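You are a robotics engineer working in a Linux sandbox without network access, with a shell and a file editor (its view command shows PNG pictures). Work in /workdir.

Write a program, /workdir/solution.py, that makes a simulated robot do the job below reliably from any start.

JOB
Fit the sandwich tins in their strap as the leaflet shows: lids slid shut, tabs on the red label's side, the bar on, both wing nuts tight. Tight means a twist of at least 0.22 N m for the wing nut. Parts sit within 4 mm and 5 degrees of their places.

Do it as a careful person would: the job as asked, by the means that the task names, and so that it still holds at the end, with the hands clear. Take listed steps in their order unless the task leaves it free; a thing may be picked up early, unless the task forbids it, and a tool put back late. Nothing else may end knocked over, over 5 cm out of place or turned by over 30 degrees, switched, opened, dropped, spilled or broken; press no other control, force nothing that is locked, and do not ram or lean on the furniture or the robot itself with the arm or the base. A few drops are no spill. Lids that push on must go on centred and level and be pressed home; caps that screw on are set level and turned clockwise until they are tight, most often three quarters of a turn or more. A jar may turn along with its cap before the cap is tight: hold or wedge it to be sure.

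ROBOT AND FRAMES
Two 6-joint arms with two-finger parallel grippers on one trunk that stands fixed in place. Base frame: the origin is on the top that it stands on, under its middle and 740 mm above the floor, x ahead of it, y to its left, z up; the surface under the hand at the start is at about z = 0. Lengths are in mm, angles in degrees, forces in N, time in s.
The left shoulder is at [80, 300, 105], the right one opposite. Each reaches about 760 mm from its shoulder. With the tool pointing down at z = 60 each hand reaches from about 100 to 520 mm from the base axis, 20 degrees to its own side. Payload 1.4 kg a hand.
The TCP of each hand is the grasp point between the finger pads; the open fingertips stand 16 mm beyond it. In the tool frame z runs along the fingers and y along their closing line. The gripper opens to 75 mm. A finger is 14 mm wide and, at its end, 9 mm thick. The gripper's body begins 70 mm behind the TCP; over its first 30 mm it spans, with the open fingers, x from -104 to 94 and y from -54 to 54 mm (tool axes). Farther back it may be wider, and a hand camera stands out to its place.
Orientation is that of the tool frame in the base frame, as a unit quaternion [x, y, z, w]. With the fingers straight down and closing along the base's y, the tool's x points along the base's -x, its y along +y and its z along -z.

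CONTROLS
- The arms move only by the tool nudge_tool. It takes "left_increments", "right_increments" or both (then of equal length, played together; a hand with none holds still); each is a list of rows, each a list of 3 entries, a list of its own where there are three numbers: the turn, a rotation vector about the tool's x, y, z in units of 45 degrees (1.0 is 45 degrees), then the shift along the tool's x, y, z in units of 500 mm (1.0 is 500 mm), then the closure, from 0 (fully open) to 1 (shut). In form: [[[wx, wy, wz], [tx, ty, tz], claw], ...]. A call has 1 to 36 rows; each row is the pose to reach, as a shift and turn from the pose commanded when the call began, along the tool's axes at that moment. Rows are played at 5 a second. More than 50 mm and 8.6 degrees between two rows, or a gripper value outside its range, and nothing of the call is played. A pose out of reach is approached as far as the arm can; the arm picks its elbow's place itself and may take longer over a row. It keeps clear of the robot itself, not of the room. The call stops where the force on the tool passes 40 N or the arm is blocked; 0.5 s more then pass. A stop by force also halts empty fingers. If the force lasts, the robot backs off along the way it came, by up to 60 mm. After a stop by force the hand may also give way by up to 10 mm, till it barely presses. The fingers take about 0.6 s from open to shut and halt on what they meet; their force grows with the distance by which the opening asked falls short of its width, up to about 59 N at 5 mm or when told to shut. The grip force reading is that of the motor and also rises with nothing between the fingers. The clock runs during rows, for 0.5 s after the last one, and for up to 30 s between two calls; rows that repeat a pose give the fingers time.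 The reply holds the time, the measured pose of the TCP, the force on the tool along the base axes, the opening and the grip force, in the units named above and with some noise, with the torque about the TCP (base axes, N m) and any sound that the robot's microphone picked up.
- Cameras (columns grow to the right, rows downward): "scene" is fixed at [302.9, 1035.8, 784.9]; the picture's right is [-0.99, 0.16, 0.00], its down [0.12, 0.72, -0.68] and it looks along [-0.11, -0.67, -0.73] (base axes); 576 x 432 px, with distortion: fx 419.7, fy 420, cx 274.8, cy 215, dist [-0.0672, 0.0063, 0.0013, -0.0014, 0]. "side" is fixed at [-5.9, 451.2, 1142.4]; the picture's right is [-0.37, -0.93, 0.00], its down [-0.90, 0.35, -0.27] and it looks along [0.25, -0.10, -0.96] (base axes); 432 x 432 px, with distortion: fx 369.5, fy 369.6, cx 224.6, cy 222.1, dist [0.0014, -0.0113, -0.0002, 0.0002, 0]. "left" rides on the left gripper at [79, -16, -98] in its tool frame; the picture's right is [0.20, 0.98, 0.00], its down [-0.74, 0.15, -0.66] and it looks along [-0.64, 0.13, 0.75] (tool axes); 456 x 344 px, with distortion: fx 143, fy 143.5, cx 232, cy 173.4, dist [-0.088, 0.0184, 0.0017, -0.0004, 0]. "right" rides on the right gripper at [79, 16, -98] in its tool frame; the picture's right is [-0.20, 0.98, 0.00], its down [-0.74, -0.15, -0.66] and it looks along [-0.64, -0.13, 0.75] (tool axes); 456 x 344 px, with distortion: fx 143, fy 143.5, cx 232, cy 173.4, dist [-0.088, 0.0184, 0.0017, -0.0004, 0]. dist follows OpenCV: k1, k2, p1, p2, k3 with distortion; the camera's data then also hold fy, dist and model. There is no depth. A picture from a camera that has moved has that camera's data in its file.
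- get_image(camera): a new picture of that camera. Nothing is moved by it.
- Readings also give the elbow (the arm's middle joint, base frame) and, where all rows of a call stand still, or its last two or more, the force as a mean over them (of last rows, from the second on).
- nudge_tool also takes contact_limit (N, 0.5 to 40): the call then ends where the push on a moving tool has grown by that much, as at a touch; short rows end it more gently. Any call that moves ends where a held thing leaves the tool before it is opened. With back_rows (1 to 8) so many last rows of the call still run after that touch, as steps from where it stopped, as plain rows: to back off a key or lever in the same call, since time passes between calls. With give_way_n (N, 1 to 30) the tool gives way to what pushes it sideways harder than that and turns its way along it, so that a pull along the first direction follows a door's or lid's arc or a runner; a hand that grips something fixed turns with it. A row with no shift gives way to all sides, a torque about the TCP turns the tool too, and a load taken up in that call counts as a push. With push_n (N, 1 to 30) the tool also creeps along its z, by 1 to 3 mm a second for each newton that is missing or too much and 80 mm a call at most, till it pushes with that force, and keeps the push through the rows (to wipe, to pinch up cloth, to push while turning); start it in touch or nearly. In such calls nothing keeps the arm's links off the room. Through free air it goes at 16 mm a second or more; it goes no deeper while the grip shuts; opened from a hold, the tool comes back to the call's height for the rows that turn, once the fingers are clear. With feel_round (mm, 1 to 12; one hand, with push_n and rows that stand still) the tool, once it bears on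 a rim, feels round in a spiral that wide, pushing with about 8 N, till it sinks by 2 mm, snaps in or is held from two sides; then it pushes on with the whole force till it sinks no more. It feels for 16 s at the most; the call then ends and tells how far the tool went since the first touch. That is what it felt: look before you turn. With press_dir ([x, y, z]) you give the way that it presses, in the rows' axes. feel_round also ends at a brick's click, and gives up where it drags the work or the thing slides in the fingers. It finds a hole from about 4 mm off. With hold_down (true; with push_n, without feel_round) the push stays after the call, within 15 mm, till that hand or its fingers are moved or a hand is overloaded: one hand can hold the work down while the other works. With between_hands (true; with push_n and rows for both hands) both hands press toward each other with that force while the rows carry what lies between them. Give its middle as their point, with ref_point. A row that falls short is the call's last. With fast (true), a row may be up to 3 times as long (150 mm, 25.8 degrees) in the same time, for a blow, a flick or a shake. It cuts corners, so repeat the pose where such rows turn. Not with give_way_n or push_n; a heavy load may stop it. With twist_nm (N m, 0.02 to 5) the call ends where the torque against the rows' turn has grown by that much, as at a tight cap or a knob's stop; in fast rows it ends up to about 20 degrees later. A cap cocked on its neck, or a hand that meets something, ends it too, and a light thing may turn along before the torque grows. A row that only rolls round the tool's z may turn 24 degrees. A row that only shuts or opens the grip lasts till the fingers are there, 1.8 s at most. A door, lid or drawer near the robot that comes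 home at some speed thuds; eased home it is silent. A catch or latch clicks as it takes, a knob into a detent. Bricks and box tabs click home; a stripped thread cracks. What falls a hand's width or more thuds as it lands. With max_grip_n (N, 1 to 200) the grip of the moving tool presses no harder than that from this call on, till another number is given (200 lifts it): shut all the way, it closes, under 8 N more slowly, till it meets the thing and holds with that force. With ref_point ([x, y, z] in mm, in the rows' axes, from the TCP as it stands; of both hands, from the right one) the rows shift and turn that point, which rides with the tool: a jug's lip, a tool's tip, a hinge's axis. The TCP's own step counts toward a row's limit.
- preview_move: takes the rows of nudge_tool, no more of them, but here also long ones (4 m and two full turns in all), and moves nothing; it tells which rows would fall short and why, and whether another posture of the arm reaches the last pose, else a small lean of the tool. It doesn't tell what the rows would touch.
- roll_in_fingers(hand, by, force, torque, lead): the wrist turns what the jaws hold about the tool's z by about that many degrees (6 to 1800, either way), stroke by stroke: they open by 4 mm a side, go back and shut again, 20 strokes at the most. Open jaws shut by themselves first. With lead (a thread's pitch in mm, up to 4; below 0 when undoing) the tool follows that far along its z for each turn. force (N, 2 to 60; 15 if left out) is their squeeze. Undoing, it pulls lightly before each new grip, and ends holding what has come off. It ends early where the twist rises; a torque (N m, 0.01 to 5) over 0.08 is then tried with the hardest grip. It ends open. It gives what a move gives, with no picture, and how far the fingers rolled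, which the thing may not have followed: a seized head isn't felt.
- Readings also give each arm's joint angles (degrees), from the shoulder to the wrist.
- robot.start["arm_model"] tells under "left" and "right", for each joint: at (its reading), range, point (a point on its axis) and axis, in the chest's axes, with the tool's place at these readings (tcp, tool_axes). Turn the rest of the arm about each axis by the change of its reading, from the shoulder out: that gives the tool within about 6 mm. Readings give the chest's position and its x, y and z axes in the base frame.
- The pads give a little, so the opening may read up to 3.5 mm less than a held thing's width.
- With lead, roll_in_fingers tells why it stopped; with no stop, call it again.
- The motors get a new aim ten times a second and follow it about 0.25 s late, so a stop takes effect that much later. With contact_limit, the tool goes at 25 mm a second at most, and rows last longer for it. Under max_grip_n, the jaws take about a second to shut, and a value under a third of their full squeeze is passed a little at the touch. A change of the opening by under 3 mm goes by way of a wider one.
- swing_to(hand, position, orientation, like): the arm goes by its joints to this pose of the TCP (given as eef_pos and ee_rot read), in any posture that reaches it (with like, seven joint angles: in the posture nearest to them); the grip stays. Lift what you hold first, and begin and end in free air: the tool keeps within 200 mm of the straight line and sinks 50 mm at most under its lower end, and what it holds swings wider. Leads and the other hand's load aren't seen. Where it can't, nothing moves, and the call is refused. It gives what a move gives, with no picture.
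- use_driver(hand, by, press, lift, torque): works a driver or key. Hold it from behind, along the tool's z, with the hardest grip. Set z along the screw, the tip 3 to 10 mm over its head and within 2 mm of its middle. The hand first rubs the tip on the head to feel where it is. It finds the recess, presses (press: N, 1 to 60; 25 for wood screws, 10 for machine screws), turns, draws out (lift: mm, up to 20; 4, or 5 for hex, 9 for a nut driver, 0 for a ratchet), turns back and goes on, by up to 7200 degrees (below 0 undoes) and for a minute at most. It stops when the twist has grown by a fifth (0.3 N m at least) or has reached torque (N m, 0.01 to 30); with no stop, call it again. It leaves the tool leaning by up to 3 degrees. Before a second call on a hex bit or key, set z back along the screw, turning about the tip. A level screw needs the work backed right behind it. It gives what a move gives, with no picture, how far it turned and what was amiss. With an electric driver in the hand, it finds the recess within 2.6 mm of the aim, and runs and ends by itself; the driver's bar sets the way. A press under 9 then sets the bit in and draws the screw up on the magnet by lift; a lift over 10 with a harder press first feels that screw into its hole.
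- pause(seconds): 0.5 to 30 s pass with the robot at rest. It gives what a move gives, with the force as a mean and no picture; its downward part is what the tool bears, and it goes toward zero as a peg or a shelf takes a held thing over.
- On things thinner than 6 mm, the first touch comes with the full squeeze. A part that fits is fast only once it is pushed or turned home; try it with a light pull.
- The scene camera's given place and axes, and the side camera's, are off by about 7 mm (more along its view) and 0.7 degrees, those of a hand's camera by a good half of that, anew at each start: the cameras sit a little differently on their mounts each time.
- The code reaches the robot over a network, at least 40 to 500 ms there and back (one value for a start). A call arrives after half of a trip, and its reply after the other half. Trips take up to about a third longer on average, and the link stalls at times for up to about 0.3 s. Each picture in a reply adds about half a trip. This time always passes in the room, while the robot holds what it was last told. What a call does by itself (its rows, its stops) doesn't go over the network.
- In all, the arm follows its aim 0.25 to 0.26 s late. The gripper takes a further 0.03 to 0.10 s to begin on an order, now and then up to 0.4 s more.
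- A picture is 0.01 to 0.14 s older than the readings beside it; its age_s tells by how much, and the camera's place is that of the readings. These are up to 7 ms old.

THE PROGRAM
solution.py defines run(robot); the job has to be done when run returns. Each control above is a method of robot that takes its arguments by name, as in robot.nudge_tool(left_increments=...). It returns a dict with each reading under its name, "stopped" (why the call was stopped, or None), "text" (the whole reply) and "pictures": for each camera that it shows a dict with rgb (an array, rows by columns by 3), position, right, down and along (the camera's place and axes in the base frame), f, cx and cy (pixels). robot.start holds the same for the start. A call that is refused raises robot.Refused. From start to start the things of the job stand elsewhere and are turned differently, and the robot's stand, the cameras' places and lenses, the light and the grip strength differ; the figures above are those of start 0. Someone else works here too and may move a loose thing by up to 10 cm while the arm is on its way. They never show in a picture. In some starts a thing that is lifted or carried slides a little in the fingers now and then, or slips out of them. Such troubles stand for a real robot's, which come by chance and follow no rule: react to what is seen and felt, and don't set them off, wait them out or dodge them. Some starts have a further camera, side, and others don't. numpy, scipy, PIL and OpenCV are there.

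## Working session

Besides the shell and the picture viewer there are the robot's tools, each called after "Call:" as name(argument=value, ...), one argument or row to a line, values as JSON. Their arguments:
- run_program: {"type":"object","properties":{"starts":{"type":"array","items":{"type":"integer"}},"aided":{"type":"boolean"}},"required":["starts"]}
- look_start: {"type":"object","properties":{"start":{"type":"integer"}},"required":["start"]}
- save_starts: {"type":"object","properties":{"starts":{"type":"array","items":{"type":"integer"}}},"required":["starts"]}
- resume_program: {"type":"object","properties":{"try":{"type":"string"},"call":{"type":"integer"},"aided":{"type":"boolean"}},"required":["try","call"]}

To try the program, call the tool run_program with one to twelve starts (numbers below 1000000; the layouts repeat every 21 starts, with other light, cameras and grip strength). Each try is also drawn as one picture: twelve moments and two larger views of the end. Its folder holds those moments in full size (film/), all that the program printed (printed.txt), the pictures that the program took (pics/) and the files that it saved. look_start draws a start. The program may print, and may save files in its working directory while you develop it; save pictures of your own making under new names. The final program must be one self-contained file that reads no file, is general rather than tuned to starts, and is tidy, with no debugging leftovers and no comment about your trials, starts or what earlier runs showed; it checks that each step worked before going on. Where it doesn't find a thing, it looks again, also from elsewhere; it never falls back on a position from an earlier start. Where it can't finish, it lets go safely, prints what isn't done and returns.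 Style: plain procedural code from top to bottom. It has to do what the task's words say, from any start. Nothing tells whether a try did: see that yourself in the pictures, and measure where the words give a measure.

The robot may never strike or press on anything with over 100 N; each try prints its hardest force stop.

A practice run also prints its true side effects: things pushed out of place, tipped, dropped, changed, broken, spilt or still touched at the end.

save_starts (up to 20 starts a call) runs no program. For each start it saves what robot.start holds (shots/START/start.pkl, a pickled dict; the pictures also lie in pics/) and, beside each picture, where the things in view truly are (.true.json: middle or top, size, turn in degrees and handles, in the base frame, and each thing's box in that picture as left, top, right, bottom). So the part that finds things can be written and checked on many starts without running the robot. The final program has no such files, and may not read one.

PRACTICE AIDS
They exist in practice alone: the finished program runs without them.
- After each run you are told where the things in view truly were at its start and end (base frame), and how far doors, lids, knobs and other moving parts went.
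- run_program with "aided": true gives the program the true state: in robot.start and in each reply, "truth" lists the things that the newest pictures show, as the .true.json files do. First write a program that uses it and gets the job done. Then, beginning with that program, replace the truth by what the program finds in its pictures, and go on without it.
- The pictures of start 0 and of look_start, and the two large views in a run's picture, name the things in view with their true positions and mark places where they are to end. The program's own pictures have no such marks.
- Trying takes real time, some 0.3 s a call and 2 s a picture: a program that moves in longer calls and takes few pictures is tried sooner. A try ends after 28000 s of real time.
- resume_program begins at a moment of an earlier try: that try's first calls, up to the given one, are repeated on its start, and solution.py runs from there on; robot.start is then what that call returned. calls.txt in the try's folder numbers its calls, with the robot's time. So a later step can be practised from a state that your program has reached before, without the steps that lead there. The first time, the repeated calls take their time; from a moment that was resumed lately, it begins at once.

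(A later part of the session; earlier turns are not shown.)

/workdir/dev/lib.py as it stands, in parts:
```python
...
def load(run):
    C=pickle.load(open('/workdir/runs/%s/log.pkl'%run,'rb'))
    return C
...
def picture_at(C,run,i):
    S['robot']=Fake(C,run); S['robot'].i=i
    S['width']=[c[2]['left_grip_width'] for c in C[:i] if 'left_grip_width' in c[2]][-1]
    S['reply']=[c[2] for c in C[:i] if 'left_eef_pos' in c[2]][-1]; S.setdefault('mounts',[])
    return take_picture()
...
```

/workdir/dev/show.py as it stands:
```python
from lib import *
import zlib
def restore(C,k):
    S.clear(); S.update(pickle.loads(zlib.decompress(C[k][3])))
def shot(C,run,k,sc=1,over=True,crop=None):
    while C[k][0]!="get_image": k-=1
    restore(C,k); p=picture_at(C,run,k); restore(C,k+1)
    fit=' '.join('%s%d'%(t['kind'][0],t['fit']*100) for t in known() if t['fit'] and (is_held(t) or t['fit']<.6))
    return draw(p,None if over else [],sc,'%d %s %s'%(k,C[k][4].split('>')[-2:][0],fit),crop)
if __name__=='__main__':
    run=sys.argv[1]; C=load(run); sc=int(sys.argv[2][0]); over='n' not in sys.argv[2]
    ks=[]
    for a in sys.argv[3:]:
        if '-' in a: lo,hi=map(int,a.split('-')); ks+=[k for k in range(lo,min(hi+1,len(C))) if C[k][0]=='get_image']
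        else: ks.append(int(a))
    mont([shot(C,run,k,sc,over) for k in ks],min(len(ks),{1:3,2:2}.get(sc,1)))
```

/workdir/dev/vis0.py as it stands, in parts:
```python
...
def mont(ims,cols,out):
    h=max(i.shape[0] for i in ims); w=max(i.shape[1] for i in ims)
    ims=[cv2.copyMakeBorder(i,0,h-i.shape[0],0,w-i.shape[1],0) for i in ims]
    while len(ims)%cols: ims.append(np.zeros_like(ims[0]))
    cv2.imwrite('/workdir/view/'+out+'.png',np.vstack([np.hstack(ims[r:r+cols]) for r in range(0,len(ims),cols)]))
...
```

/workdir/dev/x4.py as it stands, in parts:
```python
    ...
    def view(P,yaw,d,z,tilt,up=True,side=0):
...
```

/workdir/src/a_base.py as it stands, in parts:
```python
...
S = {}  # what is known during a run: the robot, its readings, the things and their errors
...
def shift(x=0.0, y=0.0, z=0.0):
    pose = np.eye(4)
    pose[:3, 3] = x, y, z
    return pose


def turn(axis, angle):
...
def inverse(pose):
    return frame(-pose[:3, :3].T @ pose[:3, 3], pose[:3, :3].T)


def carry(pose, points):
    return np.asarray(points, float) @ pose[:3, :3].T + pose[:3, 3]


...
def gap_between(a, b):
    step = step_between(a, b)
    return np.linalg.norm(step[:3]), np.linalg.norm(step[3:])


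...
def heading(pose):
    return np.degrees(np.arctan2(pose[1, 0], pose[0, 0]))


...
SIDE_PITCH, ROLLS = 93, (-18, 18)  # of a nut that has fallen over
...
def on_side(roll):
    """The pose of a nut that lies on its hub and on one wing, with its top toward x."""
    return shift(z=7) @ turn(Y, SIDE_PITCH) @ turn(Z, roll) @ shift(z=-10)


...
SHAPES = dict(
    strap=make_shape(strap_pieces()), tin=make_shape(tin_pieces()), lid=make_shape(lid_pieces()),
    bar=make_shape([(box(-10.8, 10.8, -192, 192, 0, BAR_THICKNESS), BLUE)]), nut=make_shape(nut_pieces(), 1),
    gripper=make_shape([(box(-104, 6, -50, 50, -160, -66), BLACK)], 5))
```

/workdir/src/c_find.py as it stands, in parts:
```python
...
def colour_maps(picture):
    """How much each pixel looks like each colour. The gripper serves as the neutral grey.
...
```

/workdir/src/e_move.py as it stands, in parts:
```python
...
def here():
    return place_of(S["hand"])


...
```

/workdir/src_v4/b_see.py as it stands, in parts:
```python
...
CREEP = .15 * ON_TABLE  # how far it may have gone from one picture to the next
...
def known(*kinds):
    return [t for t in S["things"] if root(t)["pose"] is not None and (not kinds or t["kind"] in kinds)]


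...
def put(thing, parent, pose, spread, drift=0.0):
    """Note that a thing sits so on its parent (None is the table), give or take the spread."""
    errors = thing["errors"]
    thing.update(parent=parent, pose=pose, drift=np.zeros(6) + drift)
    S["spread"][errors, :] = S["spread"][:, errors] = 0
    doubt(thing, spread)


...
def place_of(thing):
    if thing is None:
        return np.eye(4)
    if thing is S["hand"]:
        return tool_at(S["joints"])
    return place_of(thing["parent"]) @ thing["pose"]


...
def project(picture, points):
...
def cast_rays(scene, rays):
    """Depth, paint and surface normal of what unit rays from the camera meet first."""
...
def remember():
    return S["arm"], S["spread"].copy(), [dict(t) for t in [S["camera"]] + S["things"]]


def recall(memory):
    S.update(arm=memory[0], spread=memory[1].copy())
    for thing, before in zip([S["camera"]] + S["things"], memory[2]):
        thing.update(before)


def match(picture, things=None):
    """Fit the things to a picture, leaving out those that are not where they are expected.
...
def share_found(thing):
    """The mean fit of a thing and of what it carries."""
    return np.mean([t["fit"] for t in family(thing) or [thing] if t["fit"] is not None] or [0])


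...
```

```bash
cd /workdir; cat src/g_steps.py src/h_run.py; cat dev/build.py; cat dev/y4.py; cat dev/y8.py; ls dev
```

```text
# ---------------------------------------------------------------- the steps of the leaflet

LID_TRAVEL = 93.0  # from where only the lid's front edge lies on the tin
BAR_LIMITS = 3.5, 4, 2, 1, 3, 1.5
PITCH = 1.0
TIGHT, TWIST_AIM = .28, .33  # N m; both leave a margin over what the job asks, for the noise of the reading


def on(parent, x=0.0, y=0.0, z=0.0):
    return place_of(parent) @ shift(x, y, z)


def sits_at(thing, pose, limits):
    return not is_astray(thing) and (np.abs(off_by(thing, pose)) < limits).all()


def leave(thing, parent, height):
    """Let go of a thing on its parent, draw back and look at it."""
    let_go(thing, parent, height)
    doubt(S["strap"], ON_TABLE)
    move(above(here(), HOVER[thing["kind"]]))
    look()
    say('left', thing['kind'], step_between(np.eye(4), thing['pose']), thing['fit'])


def take_as_loose(thing):
    """A thing did not stay where it was fitted: find out where it is."""
    put(thing, None, place_of(thing) @ shift(z=-place_of(thing)[2, 3]), 7 * ON_TABLE, CREEP)
    locate(thing)


def seat_tin(tin, pocket):
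    def seat(height=0.0):
        return on(S["strap"], 0, pocket, TIN_SEAT + height)

    if not bring(tin, lambda held: [seat(height) @ held for height in (30, 0)]):
        return False
    if not (home_in(tin, lambda: seat(25), 1) and lower(tin, seat) and sits_at(tin, seat(), (4, 4, 3, 4, 4, 4))):
        move(above(here(), 30))
        return False
    leave(tin, S["strap"], TIN_SEAT)
    return sits_at(tin, seat(), (3.5, 3.5, 2, 3, 3, 4))


def lid_track(tin, back, height=0.0):
    return on(tin, -back, 0, LID_SEAT + height)


def slide(lid, tin, back, height, force, slack):
    """Slide the held lid along its track. Tells whether it is then in line, and within the slack of that place."""
    press(tool_for(lid, lid_track(tin, back, height)), force)
    doubt(tin, ON_TABLE)
    doubt(S["strap"], 1.5 * ON_TABLE)
    held = see_held(lid)
    say('lid', off_by(lid, lid_track(tin, 0)), lid['fit'], tin['fit'], S['reply']['left_wrist_force'])
    return held and sits_at(lid, lid_track(tin, max(back, 0)), (slack, 2.5, 4, 3, 7, 4))


def start_lid(lid, tin):
    """Press the lid's front edge on the tin's rim and slide its rails under the lips. Tells whether they went in."""
    places = (LID_TRAVEL, 12), (LID_TRAVEL, 0), (0, 0)
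    if not bring(lid, lambda held: [lid_track(tin, *place) @ held for place in places]):
        return False
    if not home_in(lid, lambda: lid_track(tin, LID_TRAVEL, 5), .9):
        return False
    return slide(lid, tin, LID_TRAVEL, -2.2, 10, 5) and slide(lid, tin, 68, -2.2, 8, 13)


def slide_lid(lid, tin):
    started = grasp(lid, S["hold"]) if lid["parent"] is tin else start_lid(lid, tin) and slide(lid, tin, 45, -1, 8, 25)
    if started and slide(lid, tin, 8, -1, 8, 25):
        for force, gap in ((6, .8), (8, 1.5), (10, 2.5)):
            if slide(lid, tin, -7, -1, force, 20) and off_by(lid, lid_track(tin, 0))[X] > -gap:
                leave(lid, tin, LID_SEAT)
                return sits_at(lid, lid_track(tin, 0), (3.5, 3, 2, 3, 3, 4))
    if is_held(lid):
        press(tool_for(lid, lid_track(tin, LID_TRAVEL + 3, off_by(lid, lid_track(tin, 0))[Z])), 15)
        move(above(here(), 15))
    return False


def gauge_bar(bar):
    """Look at the ends of the bar, which the hand camera cannot see once the bar is held."""
    set_opening(FULL_OPENING)
    for end in STUDS:
        if abs(off_by(bar, place_of(S["strap"]))[3 + Z]) > 90:
            put(bar, bar["parent"], bar["pose"] @ turn(Z, 180), 2 * ON_TABLE, CREEP)
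        views = [on(bar, -45, end, 95) @ pointing(0, tilt) for tilt in (10, 20, 30, 40, 50)]
        views = [view for view in views if awkwardness([view], FULL_OPENING, obstacles()) < 5]
        if views:
            travel(views[0])
            locate(bar)
            say('gauge', off_by(bar, place_of(S["strap"])), bar['fit'])
    if bar["parent"] is None:
        S["rests"].append(place_of(bar))


def lay_bar(bar, strap):
    def level(height):
        return on(strap, 0, 0, height)

    if not is_held(bar):
        gauge_bar(bar)
        if sits_at(bar, level(POST_TOP), BAR_LIMITS):
            put(bar, strap, shift(z=POST_TOP), ON_TABLE, CREEP)
            return True
    if not bring(bar, lambda held: [level(height) @ held for height in (STUD_TOP + 10, POST_TOP)]):
        return False
    if not home_in(bar, lambda: level(STUD_TOP + 4), .6):
        return False
    for radius in (0, 4, 7):
        if radius:
            rub(bar, level(POST_TOP), radius)
        if lower(bar, lambda: level(POST_TOP)):
            break
    if not sits_at(bar, level(POST_TOP), (4, 7, 2.5, 1.5, 4, 1.5)):
        move(tool_for(bar, level(STUD_TOP + 20)))
        return False
    bar["pose"] = inverse(here()) @ level(POST_TOP)
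    leave(bar, strap, POST_TOP)
    return sits_at(bar, level(POST_TOP), BAR_LIMITS)


def over_stud(stud, height, roll, held):
    """The tool's pose when it holds a nut at this height on a stud, rolled so far from the arm's plane."""
    x, y = on(S["strap"], y=stud)[:2, 3]
    azimuth = np.degrees(np.arctan2(y - FOOT[1, 3], x - FOOT[0, 3]))
    return shift(x, y, height) @ turn(Z, azimuth + roll - heading(held @ turn(Z, 90)) + 90) @ held


def roll_at(stud, tool):
    return (heading(tool @ turn(Z, 90)) - heading(over_stud(stud, 0, 0, tool) @ turn(Z, 90)) + 180) % 360 - 180


def leave_on_stud(nut, stud):
    """Open the fingers clear of the wings. The nut stays on its stud."""
    pose = inverse(place_of(S["strap"])) @ place_of(nut)
    set_opening(50)
    height = np.clip(pose[2, 3], NUT_SEAT, THREAD_START)
    put(nut, S["strap"], shift(0, stud, height) @ turn(Z, heading(pose)), (.5, .5, 1, 1, 1, 6), (.1, .1, .3, .1, .1, 1))
    doubt(S["strap"], .5 * ON_TABLE)


def start_nut(nut, stud):
    """Put a nut on its stud and lower it to the thread."""
    def centred(height):
        return over_stud(stud, height, 0, inverse(nut["pose"])) @ nut["pose"]

    if not bring(nut, lambda held: [over_stud(stud, height, 0, held) for height in (STUD_TOP + 10, THREAD_START)]):
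        return False
    if (home_in(nut, lambda: centred(STUD_TOP + 3), .7) and lower(nut, lambda: centred(THREAD_START))
            and sits_at(nut, centred(THREAD_START), (3.5, 3.5, 3, 8, 8, 180))):
        leave_on_stud(nut, stud)
        return True
    move(tool_for(nut, centred(STUD_TOP + 10)))
    return False


def plan_strokes(nut, stud):
    """How far the wrist can roll to either side at a stud, and the grips to use. Quarter turns take two grips."""
    boxes = obstacles(without=nut)
    for limit, tilt in [(90, 0), (90, 10), (45, 10), (45, 20), (45, 30), (45, 40)]:
        held = across_wings(tilt)["held"]
        poses = [over_stud(stud, height, roll, held)
                 for height in (NUT_SEAT, THREAD_START) for roll in np.linspace(-limit - 8, limit + 8, 7)]
        if awkwardness(poses, 50, boxes) < 10:
            say('strokes', limit, tilt)
            return limit, both_ways([across_wings(tilt)] + [across_hub(tilt)] * (limit < 90))
    raise Trouble("no room to turn a nut")


def arc(stud, held, height, start, end, step):
    """Tool poses about a stud from one roll to another, sinking with the thread when they turn clockwise."""
    rolls = np.linspace(start, end, int(abs(end - start) / step) + 2)[1:]
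    return [over_stud(stud, height - PITCH * max(start - roll, 0) / 360, roll, held) for roll in rolls]


def regrip_nut(nut, stud, limit, grips):
    """Wind the open hand back and shut it on the nut. Tells whether it holds the nut."""
    rolls = [roll_at(stud, place_of(nut) @ hold["pose"]) for hold in grips]
    roll, hold = max((entry for entry in zip(rolls, grips) if entry[0] < limit + 8), key=lambda entry: entry[0])
    follow(arc(stud, hold["held"], place_of(nut)[2, 3] + 1, roll_at(stud, here()), roll, 6))
    picture = look()
    if not fits(nut):
        best_fit(nut, picture, S["strap"], [nut["pose"] @ turn(Z, angle) for angle in range(-60, 100, 20)],
                 (.5, .5, 2, 1, 1, 10), nut["drift"])
    roll = roll_at(stud, place_of(nut) @ hold["pose"])
    say('regrip', hold['width'], roll, step_between(np.eye(4), nut['pose']), nut['fit'])
    if abs(roll) > limit + 15:
        return False
    move(over_stud(stud, place_of(nut)[2, 3], roll, hold["held"]))
    return close_on(nut, hold)


def wring_nut(stud, limit, friction):
    """Turn the held nut on in small steps until it is tight or the grip begins to give. Gives the most twist read."""
    axis, tool, twists = shift(*on(S["strap"], y=stud)[:2, 3]), here(), [0.0]
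    for angle in np.arange(4, min(roll_at(stud, tool) + limit + 10, 29), 3):
        follow([axis @ turn(Z, -angle) @ inverse(axis) @ tool] * 4, in_touch=True)
        twists.append(S["reply"]["left_wrist_torque"][Z] - friction)
        if not max(twists) - .07 < twists[-1] < TWIST_AIM:
            break
    say('wring', roll_at(stud, tool), S['reply']['left_grasp_force'], np.array(twists) * 100)
    return max(twists)


def tighten_nut(nut, stud):
    """Turn a nut stroke by stroke until it resists, then wring it. Tells whether it is tight and down on the bar."""
    limit, grips = plan_strokes(nut, stud)
    running, tight = [], False
    for _ in range(int(12 * 180 / limit)):
        if tight or not any(regrip_nut(nut, stud, limit, grips) for _ in range(3)):
            break
        stroke = arc(stud, S["hold"]["held"], place_of(nut)[2, 3] - .8, roll_at(stud, here()), -limit, 6)
        if follow(stroke, twist_nm=.2):
            tight = wring_nut(stud, limit, np.median(running or [.1])) > TIGHT
        else:
            running.append(S["reply"]["left_wrist_torque"][Z])
        leave_on_stud(nut, stud)
    move(above(here(), HOVER["nut"]))
    look()
    say('tight', tight, len(running), step_between(np.eye(4), nut['pose']), nut['fit'])
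    return tight and place_of(nut)[2, 3] < NUT_SEAT + 3


def fit_nut(nut, stud):
    if nut["parent"] is not S["strap"] and not start_nut(nut, stud):
        return False
    return tighten_nut(nut, stud)


# ---------------------------------------------------------------- the job

def next_thing(kind):
    """The loose thing to fit next: the nut on the side of the first stud, else the nearest that can be gripped."""
    loose = [t for t in known(kind) if not t["done"]]
    if kind == "nut":
        return min(loose, key=lambda nut: off_by(nut, place_of(S["strap"]))[Y])
    return min(loose, key=lambda t: (not ranked_grips(t, place_of(t), obstacles(without=t)), from_shoulder(t)))


def complete(step, kind, place):
    """Fit a loose thing of this kind at a place. After two failed attempts it is taken anew."""
    thing = next_thing(kind)
    for attempt in range(6):
        if step(thing, place):
            thing["done"] = True
            return
        say('AGAIN', kind)
        if is_held(thing) and (attempt % 2 or is_empty()):
            put_aside(thing)
        elif root(thing) is S["strap"] and is_astray(thing):
            take_as_loose(thing)
    raise Trouble("could not fit a " + kind)


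def withdraw():
    """Set down what is still in the hand and move it clear."""
    for thing in filter(is_held, known()):
        with suppress(Trouble, S["robot"].Refused):
            put_aside(thing)
    with suppress(S["robot"].Refused):
        move(above(here(), 30))
        travel(overlook(10))


def run(robot):
    begin(robot)
    try:
        park_right_arm()
        travel(SURVEY[0])
        calibrate_camera()
        search_table()
        S["rests"] = [place_of(bar) for bar in known("bar")]
        for pocket in POCKETS:
            complete(seat_tin, "tin", pocket)
        for tin in sorted(known("tin"), key=lambda tin: tin["pose"][1, 3]):
            complete(slide_lid, "lid", tin)
        complete(lay_bar, "bar", S["strap"])
        for stud in STUDS:
            complete(fit_nut, "nut", stud)
    except (Trouble, robot.Refused) as trouble:
        left = [t["kind"] for t in S["things"] if not t["done"] and t["kind"] in GRIPS]
        print(f"Stopped: {trouble}. Not fitted: {', '.join(left)}.")
    withdraw()
import sys,glob,pickle,base64
src=''.join(open(f).read() for f in sorted(glob.glob('/workdir/src/[a-z]_*.py')))
src+=open('/workdir/dev/wrap.py').read()+open('/workdir/dev/'+sys.argv[1]).read()
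if len(sys.argv)>2:
    C=pickle.load(open('/workdir/runs/%s/log.pkl'%sys.argv[2],'rb')); k=int(sys.argv[3])
    src=src.replace('RESUME=None','RESUME=%r'%base64.b64encode(C[k+1][3]).decode()); print(C[k][0],C[k][4],'|',C[k+1][0],C[k+1][4])
compile(src,'solution.py','exec'); open('/workdir/solution.py','w').write(src)
job=run
def run(robot):
    try: job(robot)
    finally: dump()
# practice: drop each kind of thing on purpose somewhere along its carry, to exercise the recovery
import random
DROPS=dict(tin=3,lid=3,bar=1,nut=2)
_carry=carry_low; _follow=follow; ARM=[None]
def carry_low(thing,goal):
    if DROPS[thing['kind']]>0 and not thing.get('dropped'): ARM[0]=thing
    try: _carry(thing,goal)
    finally: ARM[0]=None
def follow(poses,**k):
    thing=ARM[0]
    if thing is None or len(poses)<6: return _follow(poses,**k)
    ARM[0]=None; thing['dropped']=True; DROPS[thing['kind']]-=1
    n=RNG.randrange(len(poses)//3,len(poses)); _follow(poses[:n],**k)
    say('DROP',thing['kind'],n,len(poses),place_of(thing)[:3,3])
    S['grip']=float(np.clip(1-(S['width']+9)/75,0,1)); _follow(poses[n:n+1]*4); set_opening(0)
    return 'left'
RNG=random.Random()
_tight=tighten_nut
def tighten_nut(nut,stud):
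    move(above(here(),35)); return True
job=run
def run(robot):
    try: job(robot)
    finally: dump()
L.sh
bar.txt
build.py
cal.py
calls.py
cover.py
crop.py
ed.py
kin.py
lay.py
lib.py
lid.txt
m1.py
m10.py
m11.py
m2.py
m3.py
m4.py
m5.py
m6.py
m7.py
m8.py
m9.py
meas.py
models0.py
mont.py
nut.txt
nutshow.py
o1.txt
o2.txt
poses.pkl
raw.py
resp.pkl
sd.pkl
show.py
strap.txt
sum.sh
t1.py
t10.py
t11.py
t12.py
t13.py
t14.py
t15.py
t16.py
t17.py
t18.py
t19.py
t2.py
t20.py
t21.py
t22.py
t23.py
t24.py
t25.py
t26.py
t27.py
t28.py
t29.py
t3.py
t30.py
t31.py
t32.py
t33.py
t34.py
t35.py
t36.py
t4.py
t5.py
t6.py
t7.py
t8.py
t9.py
tin.txt
vis0.py
wrap.py
x1.py
x2.py
x3.py
x4.py
x5.py
xlib.py
y1.py
y10.py
y11.py
y12.py
y2.py
y3.py
y4.py
y5.py
y6.py
y7.py
y8.py
y9.py
```

```bash
cd /workdir/dev; cat wrap.py t35.py t36.py lib.py sum.sh ed.py; cat y9.py
```

```text
# ---- development only
import pickle, time, base64, zlib, traceback, sys
CALLS=[]; LOG=open('log.txt','w')
np.set_printoptions(precision=1,suppress=True,linewidth=200)
def slim(r):
    r=dict(r); r['pictures']={c:{k:v for k,v in p.items() if k!='rgb'} for c,p in r.get('pictures',{}).items()}; r.pop('arm_model',None); return r
class Logged:
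    def __init__(s,robot): s.r=robot; s.start=robot.start; s.Refused=robot.Refused; CALLS.append(('start',{},slim(robot.start),None,''))
    def __getattr__(s,name):
        def call(**kw):
            state=snapshot(); where='>'.join(f.name for f in traceback.extract_stack()[:-1] if f.name in globals() and f.name not in('run','send','follow','take_picture'))
            r=getattr(s.r,name)(**kw)
            if name=='preview_move': return r
            CALLS.append((name,kw,slim(r),state,where))
            if name!='get_image':
                notes=[l for l in r['text'].split('\n') if l and not l.startswith(('clock','left_','right_','chest','left joints','right joints','truth','stops so far'))]
                if notes or r['stopped']: say('  !','>'.join(where.split('>')[-2:]),*[n[:14] if 'as much as was asked' in n else n[:200] for n in notes])
            return r
        return call
def snapshot():
    return zlib.compress(pickle.dumps({k:v for k,v in S.items() if k not in('robot','reply')}),1)
def dump(): CALLS.append(('end',{},{},snapshot(),'')); pickle.dump(CALLS,open('log.pkl','wb')); LOG.close()
def say(*a,quiet=False): quiet or print('#%d'%(len(CALLS)-1),*[round(x,2) if isinstance(x,float) else x for x in a],file=LOG,flush=True)
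RESUME=None
def begin(robot):
    if RESUME:
        S.update(pickle.loads(zlib.decompress(base64.b64decode(RESUME)))); S['robot']=Logged(robot); S['reply']=robot.start
    else: set_up(Logged(robot))
from show import *
def test(run,C,k):
    restore(C,k); p=picture_at(C,run,k); restore(C,k+1); S['joints']=p['joints']
    n=min([t for t in known('nut') if not t['done']],key=lambda t:np.linalg.norm(place_of(t)[:3,3]-here()[:3,3]))
    was=place_of(n); f0=n['fit']; t0=time.time(); fit_on_table(n,p,was); T=n['pose']
    return '%d:%s%.2f%s'%(k,'U' if T[2,2]>.5 else 'L',n['fit'] or 0,'' if T[2,2]>.5 else '(%.0f,%.0f,%.0f,%.0f)'%(*carry(T,(0,0,10))[:2],np.degrees(np.arctan2(T[1,2],T[0,2])),np.degrees(np.arcsin(T[2,1]))))
for a in sys.argv[1:]:
    run=a.split(':')[0]; C=load(run)
    if ':' in a: ks=list(map(int,a.split(':')[1].split(',')))
    else: ks=[k for k,c in enumerate(C) if c[0]=='get_image' and 'start_nut' in c[4] and 'locate>look' in c[4] and 'bring>locate' not in c[4]]
    print(run,*[test(run,C,k) for k in ks],flush=True)
from show import *
cols=[]
for a in sys.argv[1:]:
    run,ks=a.split(':'); C=load(run)
    for k in map(int,ks.split(',')):
        restore(C,k); p=picture_at(C,run,k); restore(C,k+1); S['joints']=p['joints']
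        view=inverse(place_of(S['camera']))
        n=min([t for t in known('nut') if not t['done']],key=lambda t:np.linalg.norm(place_of(t)[:3,3]-here()[:3,3]))
        u=project(p,carry(view@place_of(n),(0,0,8))).astype(int); crop=(max(u[0]-26,0),max(u[1]-24,0),u[0]+26,u[1]+24)
        a1=draw(p,[],5,'%d'%k,crop); a2=draw(p,[n],5,'%.2f'%(n['fit'] or 0),crop)
        fit_on_table(n,p,place_of(n)); a3=draw(p,[n],5,'%.2f'%(n['fit'] or 0),crop)
        m=colour_maps(p); q=dict(p,rgb=np.uint8(255*np.dstack([m['wood']]*3))); a4=draw(q,[],5,None,crop)
        cols.append([a1,a2,a3,a4])
mont([c[i] for i in range(4) for c in cols],len(cols))
import sys,pickle,time,glob,os,json
for f in sorted(glob.glob('/workdir/src/[a-z]_*.py')): exec(compile(open(f).read(),f,'exec'))
np.set_printoptions(precision=2,suppress=True,linewidth=200)
def load(run):
    C=pickle.load(open('/workdir/runs/%s/log.pkl'%run,'rb'))
    return C
def rgb(C,run,i,cam='left'):
    fs=sorted(glob.glob('/workdir/runs/%s/pics/*_%s.png'%(run,cam)),key=lambda f:int(os.path.basename(f).split('_')[0]))
    idx=[k for k,c in enumerate(C) if c[0]=='get_image' and c[1]['camera']==cam]
    return cv2.imread(fs[len(fs)-len(idx)+idx.index(i)])[...,::-1].copy()
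class Fake:
    def __init__(s,C,run): s.C=C; s.run=run; s.start=C[0][2]; s.i=0
    def get_image(s,camera):
        r=s.C[s.i][2]; return dict(r,pictures={camera:dict(r['pictures'][camera],rgb=rgb(s.C,s.run,s.i,camera))})
def picture_at(C,run,i):
    S['robot']=Fake(C,run); S['robot'].i=i
    S['width']=[c[2]['left_grip_width'] for c in C[:i] if 'left_grip_width' in c[2]][-1]
    S['reply']=[c[2] for c in C[:i] if 'left_eef_pos' in c[2]][-1]; S.setdefault('mounts',[])
    return take_picture()
def mont(ims,cols,out='a'):
    h=max(i.shape[0] for i in ims); w=max(i.shape[1] for i in ims)
    ims=[cv2.copyMakeBorder(i,0,h-i.shape[0],0,w-i.shape[1],0) for i in ims]
    while len(ims)%cols: ims.append(np.zeros_like(ims[0]))
    cv2.imwrite('/workdir/view/'+out+'.png',np.vstack([np.hstack(ims[r:r+cols]) for r in range(0,len(ims),cols)]))
def draw(pic,things=None,sc=2,name=None,crop=None):
    im=cv2.resize(np.ascontiguousarray(pic['rgb'][...,::-1]),None,fx=sc,fy=sc,interpolation=cv2.INTER_CUBIC)
    things=known(*SHAPES) if things is None else things
    if things:
        S['joints']=pic['joints']; E=expected_edges(pic,things)
        if len(E['owner']):
            pl,cr=search_edges(pic,E,3); ok=(cr*np.exp(-.5*(pl/.7)**2)).sum(1)>.1
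            for u,o in zip(E['pixels'],ok): cv2.circle(im,tuple(int(x*16) for x in (u+.5)*sc-.5),5*sc,(0,255,0) if o else (0,0,255),-1,cv2.LINE_AA,4)
    if crop: im=im[crop[1]*sc:crop[3]*sc,crop[0]*sc:crop[2]*sc]
    im=np.ascontiguousarray(im[::-1,::-1])
    if name is not None: cv2.putText(im,str(name),(4,16),0,.5,(255,0,255),1)
    return im
def say(*a,**k): pass
cd /workdir/runs; for r in $1; do echo "== $r"; grep -E "AGAIN|LOST|REFIND|FALLEN|NO PLAN|UNFIT|BAD|ROUTE -[0-9]{2}|heard|left the tool|passed its|STUDS|replan|blocked" $r/log.txt | grep -v preview | sed 's/np.float64//g; s/array//; s/stopped in row//; s/; the commanded.*//' | cut -c1-125 | head -${2:-14}; done
def sub(f,old,new):
    p='/workdir/src/'+f; s=open(p).read(); assert s.count(old)==1,(f,s.count(old),old); open(p,'w').write(s.replace(old,new))
def between(f,a,b,new):
    p='/workdir/src/'+f; s=open(p).read(); i=s.index(a); j=s.index(b,i) if b else len(s); open(p,'w').write(s[:i]+new+s[j:])
# practice: bar and nuts only; find out how much twist the grip can pass on
def tighten_nut(nut, stud):
    limit, grips = plan_strokes(nut, stud)
    running = []; rounds=0
    for _ in range(24):
        SQUEEZE['nut']=50 if stud<0 else 200
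        if not any(regrip_nut(nut, stud, limit, grips) for _ in range(3)):
            break
        held, height = S["hold"]["held"], place_of(nut)[2, 3] - .8
        resists = rounds or follow(arc(stud, held, height, roll_at(stud, here()), -limit, 6), twist_nm=.2)
        if not resists:
            running.append(S["reply"]["left_wrist_torque"][Z])
        else:
            axis, tool, twists, rolls = shift(*on(S["strap"], y=stud)[:2, 3]), here(), [0], [roll_at(stud,here())]
            for angle in np.arange(4, 46, 3):
                follow([axis @ turn(Z, -angle) @ inverse(axis) @ tool] * 3, in_touch=True)
                twists.append(S["reply"]["left_wrist_torque"][Z] - np.median(running)); rolls.append(roll_at(stud,here()))
                if twists[-1] < max(twists) - .07 or twists[-1]>.55: break
            say('WRING',SQUEEZE['nut'],S['reply']['left_grasp_force'],S['reply']['left_wrist_force'],' '.join('%.0f:%.2f'%x for x in zip(rolls,twists)))
            rounds+=1
        leave_on_stud(nut, stud)
        if rounds==3: break
    SQUEEZE['nut']=50
    move(above(here(), HOVER["nut"])); look(); say('tight', step_between(np.eye(4), nut['pose']), nut['fit'])
    return True
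def run(robot):
    begin(robot)
    try:
        park_right_arm(); travel(SURVEY[0]); calibrate_camera(); search_table()
        S["rests"] = [place_of(bar) for bar in known("bar")]
        complete(lay_bar, "bar", S["strap"])
        for stud in STUDS: complete(fit_nut, "nut", stud)
        withdraw()
    finally: dump()
```

```bash
cd /workdir/dev; cat > t37.py <<'E'
from show import *
def sheen(nut,picture,out=None):
    pose=place_of(nut); view=inverse(place_of(S['camera']))
    x,y=np.mgrid[-26:26.1,-26:26.1].reshape(2,-1)
    points=carry(view,np.c_[x,y,0*x]+carry(pose,(0,0,9)))
    _,_,normal=cast_rays([(SHAPES['nut'],view@pose)],points/np.linalg.norm(points,axis=1,keepdims=True))
    rays=points/np.linalg.norm(points,axis=1,keepdims=True)
    mirrored=rays-2*(rays*normal).sum(1,keepdims=True)*normal
    up=np.float32(((mirrored@view[:3,2])>0)).reshape(53,53)
    up=cv2.GaussianBlur(up,(0,0),.8)
    px=np.float32(project(picture,points)).reshape(53,53,2); m=colour_maps(picture)
    free,plain=(cv2.remap(np.float32(m[n]),px,None,cv2.INTER_LINEAR) for n in ('free','plain'))
    if out is not None: out.append(np.uint8(255*np.dstack([up*free,plain*free,up*free])))
    return 2*(free*up*plain).sum()/((free*(up**2+plain**2)).sum()+1e-6)
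def trials(n,p,guesses,spread,drift):
    before=remember(); R=[]
    for g in guesses:
        recall(before); put(n,None,g,spread,drift); match(p,[n]); R.append((share_found(n),sheen(n,p),remember()))
    recall(before); return R
ims=[]
for a in sys.argv[1:]:
    run=a.split(':')[0]; C=load(run)
    if ':' in a: ks=list(map(int,a.split(':')[1].split(',')))
    else: ks=[k for k,c in enumerate(C) if c[0]=='get_image' and 'start_nut' in c[4] and 'locate>look' in c[4] and 'bring>locate' not in c[4]]
    for k in ks:
        restore(C,k); p=picture_at(C,run,k); restore(C,k+1); S['joints']=p['joints']
        n=min([t for t in known('nut') if not t['done']],key=lambda t:np.linalg.norm(place_of(t)[:3,3]-here()[:3,3]))
        pose=place_of(n); middle = shift(*carry(pose, (0, 0, 10))[:2]) @ turn(Z, heading(pose @ turn(Z, 90)) - 90)
        U=trials(n,p,[middle @ turn(Z, angle) @ shift(y=aside) for angle in range(0, 180, 20) for aside in (0, -8, 8)],(5, 5, 0, 0, 0, 12), CREEP)
        L=trials(n,p,[middle @ turn(Z, angle) @ shift(aside) @ on_side(roll) for angle in range(0, 360, 20) for aside, roll in zip((-4, 4, 4, -4), ROLLS * 2)],(.5, 6, 6, 12, 3, 3), (.03, .15, .15, .1, .03, .03))
        s=''; o=[]
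        for R in (U,L):
            b=max(R,key=lambda r:r[0]+r[1]); recall(b[2]); T=n['pose']; sheen(n,p,o)
            s+=' | %.2f %.2f'%b[:2]
        s+=' (%.0f,%.0f,%.0f,%.0f)'%(*carry(T,(0,0,10))[:2],np.degrees(np.arctan2(T[1,2],T[0,2])),np.degrees(np.arcsin(T[2,1])))
        print(run[:3],run[9:],k,'%.0f'%gap_between(place_of(S["camera"]), middle)[0],s,flush=True)
        ims.append(cv2.resize(np.vstack(o),None,fx=3,fy=3,interpolation=cv2.INTER_NEAREST))
mont(ims,8)
E
export OMP_NUM_THREADS=1; ls ../runs | grep -E "^02[24]" | tr '\n' ' '; time python t37.py 024_start135:459 022_start115:443 022_start125:365 024_start132 024_start129:403
```

```text
022_start115 022_start117 022_start119 022_start121 022_start122 022_start123 022_start124 022_start125 024_start126 024_start127 024_start128 024_start129 024_start130 024_start131 024_start132 024_start133 024_start135 024_start137 024_start139 024_start141 024 135 459 163  | 0.62 0.75 | 0.66 0.63 (180,105,-151,18)
022 115 443 184  | 0.61 0.82 | 0.67 0.68 (176,191,-152,18)
022 125 365 168  | 0.56 0.81 | 0.52 0.64 (180,518,165,-18)
024 132 361 175  | 0.78 0.94 | 0.60 0.67 (119,156,62,18)
024 132 364 174  | 0.82 0.93 | 0.65 0.60 (118,155,57,18)
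024 132 479 176  | 0.69 0.86 | 0.57 0.69 (121,456,170,18)
024 132 495 226  | 0.65 0.47 | 0.78 0.88 (175,437,-41,18)
024 132 498 181  | 0.56 0.45 | 0.72 0.87 (177,438,-38,17)
024 132 501 175  | 0.54 0.60 | 0.68 0.84 (176,437,-43,18)
024 132 504 176  | 0.56 0.49 | 0.69 0.91 (176,437,-38,18)
024 132 507 178  | 0.61 0.47 | 0.77 0.87 (177,438,-38,18)
024 132 510 174  | 0.54 0.61 | 0.73 0.85 (176,437,-39,19)
024 132 513 174  | 0.50 0.58 | 0.72 0.87 (175,437,-40,18)
024 132 524 176  | 0.53 0.54 | 0.59 0.87 (172,419,-111,18)
024 132 527 178  | 0.57 0.47 | 0.56 0.76 (174,420,-111,18)
024 132 530 177  | 0.57 0.40 | 0.67 0.72 (172,421,-79,17)
024 129 403 175  | 0.54 0.57 | 0.59 0.83 (155,161,-121,18)
real	2m0.348s
user	1m59.956s
sys	0m0.273s
```

```bash
cd /workdir/dev; export OMP_NUM_THREADS=1; cp ../view/a.png ../view/b.png; (python t37.py 022_start115 022_start117 022_start119 022_start121 022_start122 022_start123 022_start124 022_start125 > o1.txt &  python t37.py 024_start126 024_start127 024_start128 024_start129 024_start130 024_start131 024_start133 024_start135 024_start139 024_start141 > o2.txt; wait); cat o1.txt o2.txt | awk '{u=$6+$7; l=$9+$10; printf "%s:%s d%s U %s %s L %s %s %+.2f\n",$2,$3,$4,$6,$7,$9,$10,u-l}' | sort -k9 -g | head -24
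```

```text
Still running in the background as job /tmp/bash_jobs.1000/d5ce033d0ace (pid 5080).
```

View /workdir/view/b.png

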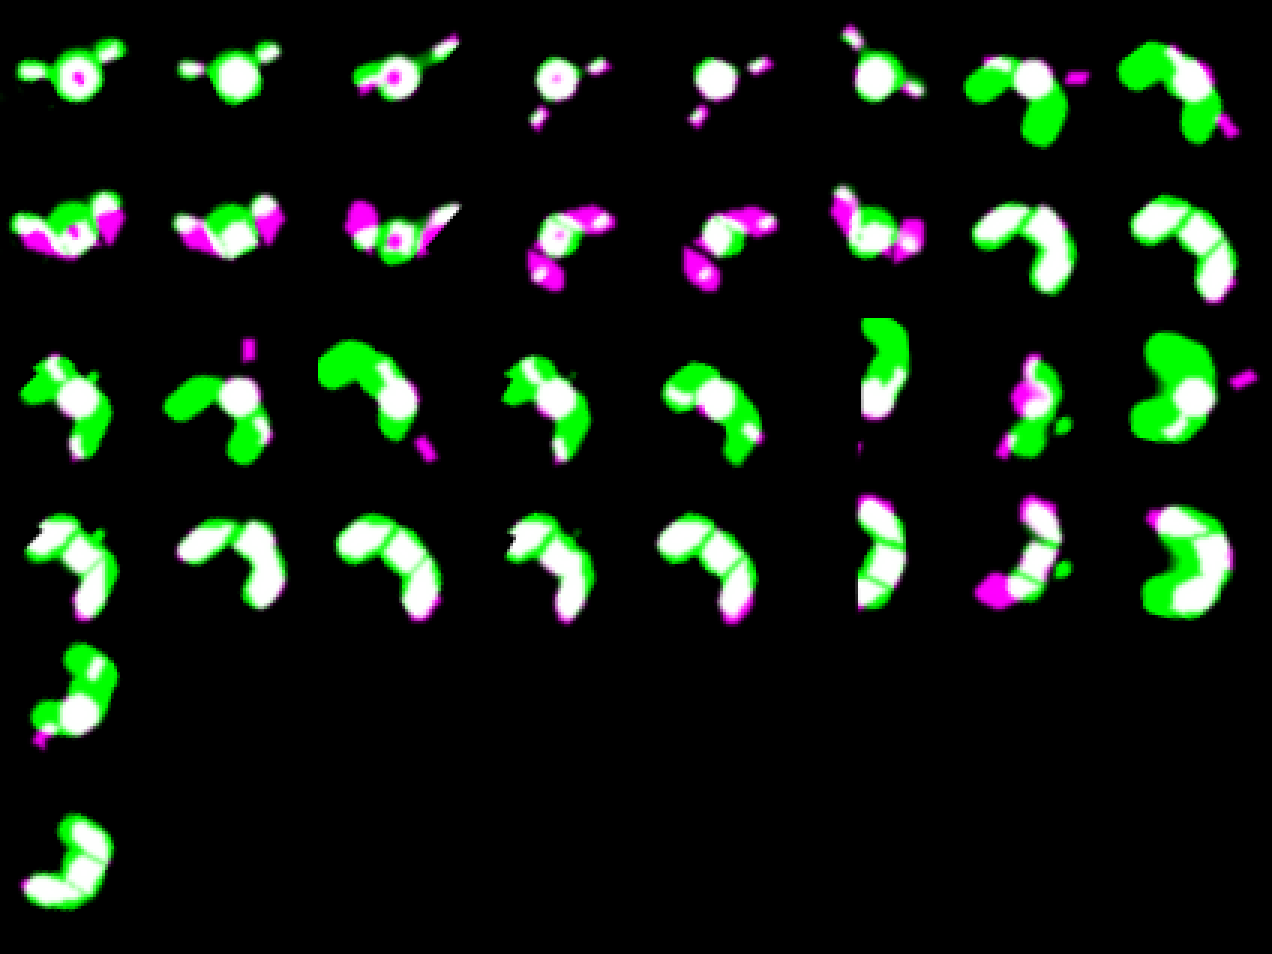

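```bash
cat /tmp/bash_jobs.1000/d5ce033d0ace/stdout; cat /workdir/dev/o1.txt /workdir/dev/o2.txt | wc -l
```

```text
129:396 d181 U 0.57 0.49 L 0.76 0.88 -0.58
129:393 d181 U 0.58 0.46 L 0.72 0.87 -0.55
129:384 d229 U 0.62 0.49 L 0.75 0.88 -0.52
129:586 d179 U 0.60 0.49 L 0.76 0.85 -0.52
129:390 d179 U 0.52 0.53 L 0.70 0.83 -0.48
129:569 d176 U 0.59 0.45 L 0.70 0.81 -0.47
129:580 d171 U 0.64 0.48 L 0.73 0.81 -0.42
129:387 d177 U 0.63 0.49 L 0.68 0.81 -0.37
129:400 d175 U 0.57 0.51 L 0.63 0.82 -0.37
129:542 d271 U 0.64 0.56 L 0.72 0.82 -0.34
129:403 d175 U 0.54 0.57 L 0.59 0.83 -0.31
129:583 d175 U 0.54 0.50 L 0.46 0.66 -0.08
131:324 d180 U 0.70 0.29 L 0.63 0.41 -0.05
131:357 d170 U 0.67 0.44 L 0.60 0.53 -0.02
129:538 d270 U 0.26 0.15 L 0.28 0.13 +0.00
139:514 d170 U 0.78 0.62 L 0.78 0.62 +0.00
129:536 d168 U 0.35 0.00 L 0.34 0.00 +0.01
128:364 d175 U 0.80 0.42 L 0.64 0.56 +0.02
128:400 d175 U 0.83 0.41 L 0.64 0.58 +0.02
131:339 d179 U 0.72 0.30 L 0.61 0.39 +0.02
131:360 d174 U 0.75 0.29 L 0.64 0.35 +0.05
128:313 d174 U 0.80 0.48 L 0.66 0.56 +0.06
128:436 d174 U 0.83 0.37 L 0.67 0.47 +0.06
129:414 d233 U 0.78 0.77 L 0.75 0.73 +0.07
102
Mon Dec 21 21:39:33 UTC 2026
```

```bash
cd /workdir/dev; export OMP_NUM_THREADS=1; python t37.py 024_start131:324,357 024_start139:514 024_start128:364 024_start129:583,414 >/dev/null; cp ../view/a.png ../view/b.png; python t36.py 024_start131:324,357 024_start139:514 024_start128:364 024_start129:583,414; python -c "
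import cv2,numpy as np
a=cv2.imread('/workdir/view/a.png');b=cv2.imread('/workdir/view/b.png');a=a[:a.shape[0]//2];w=max(a.shape[1],b.shape[1])
cv2.imwrite('/workdir/view/a.png',np.vstack([cv2.copyMakeBorder(i,0,0,0,w-i.shape[1],0) for i in (a,b)]))"
```

```text
(no output)
```

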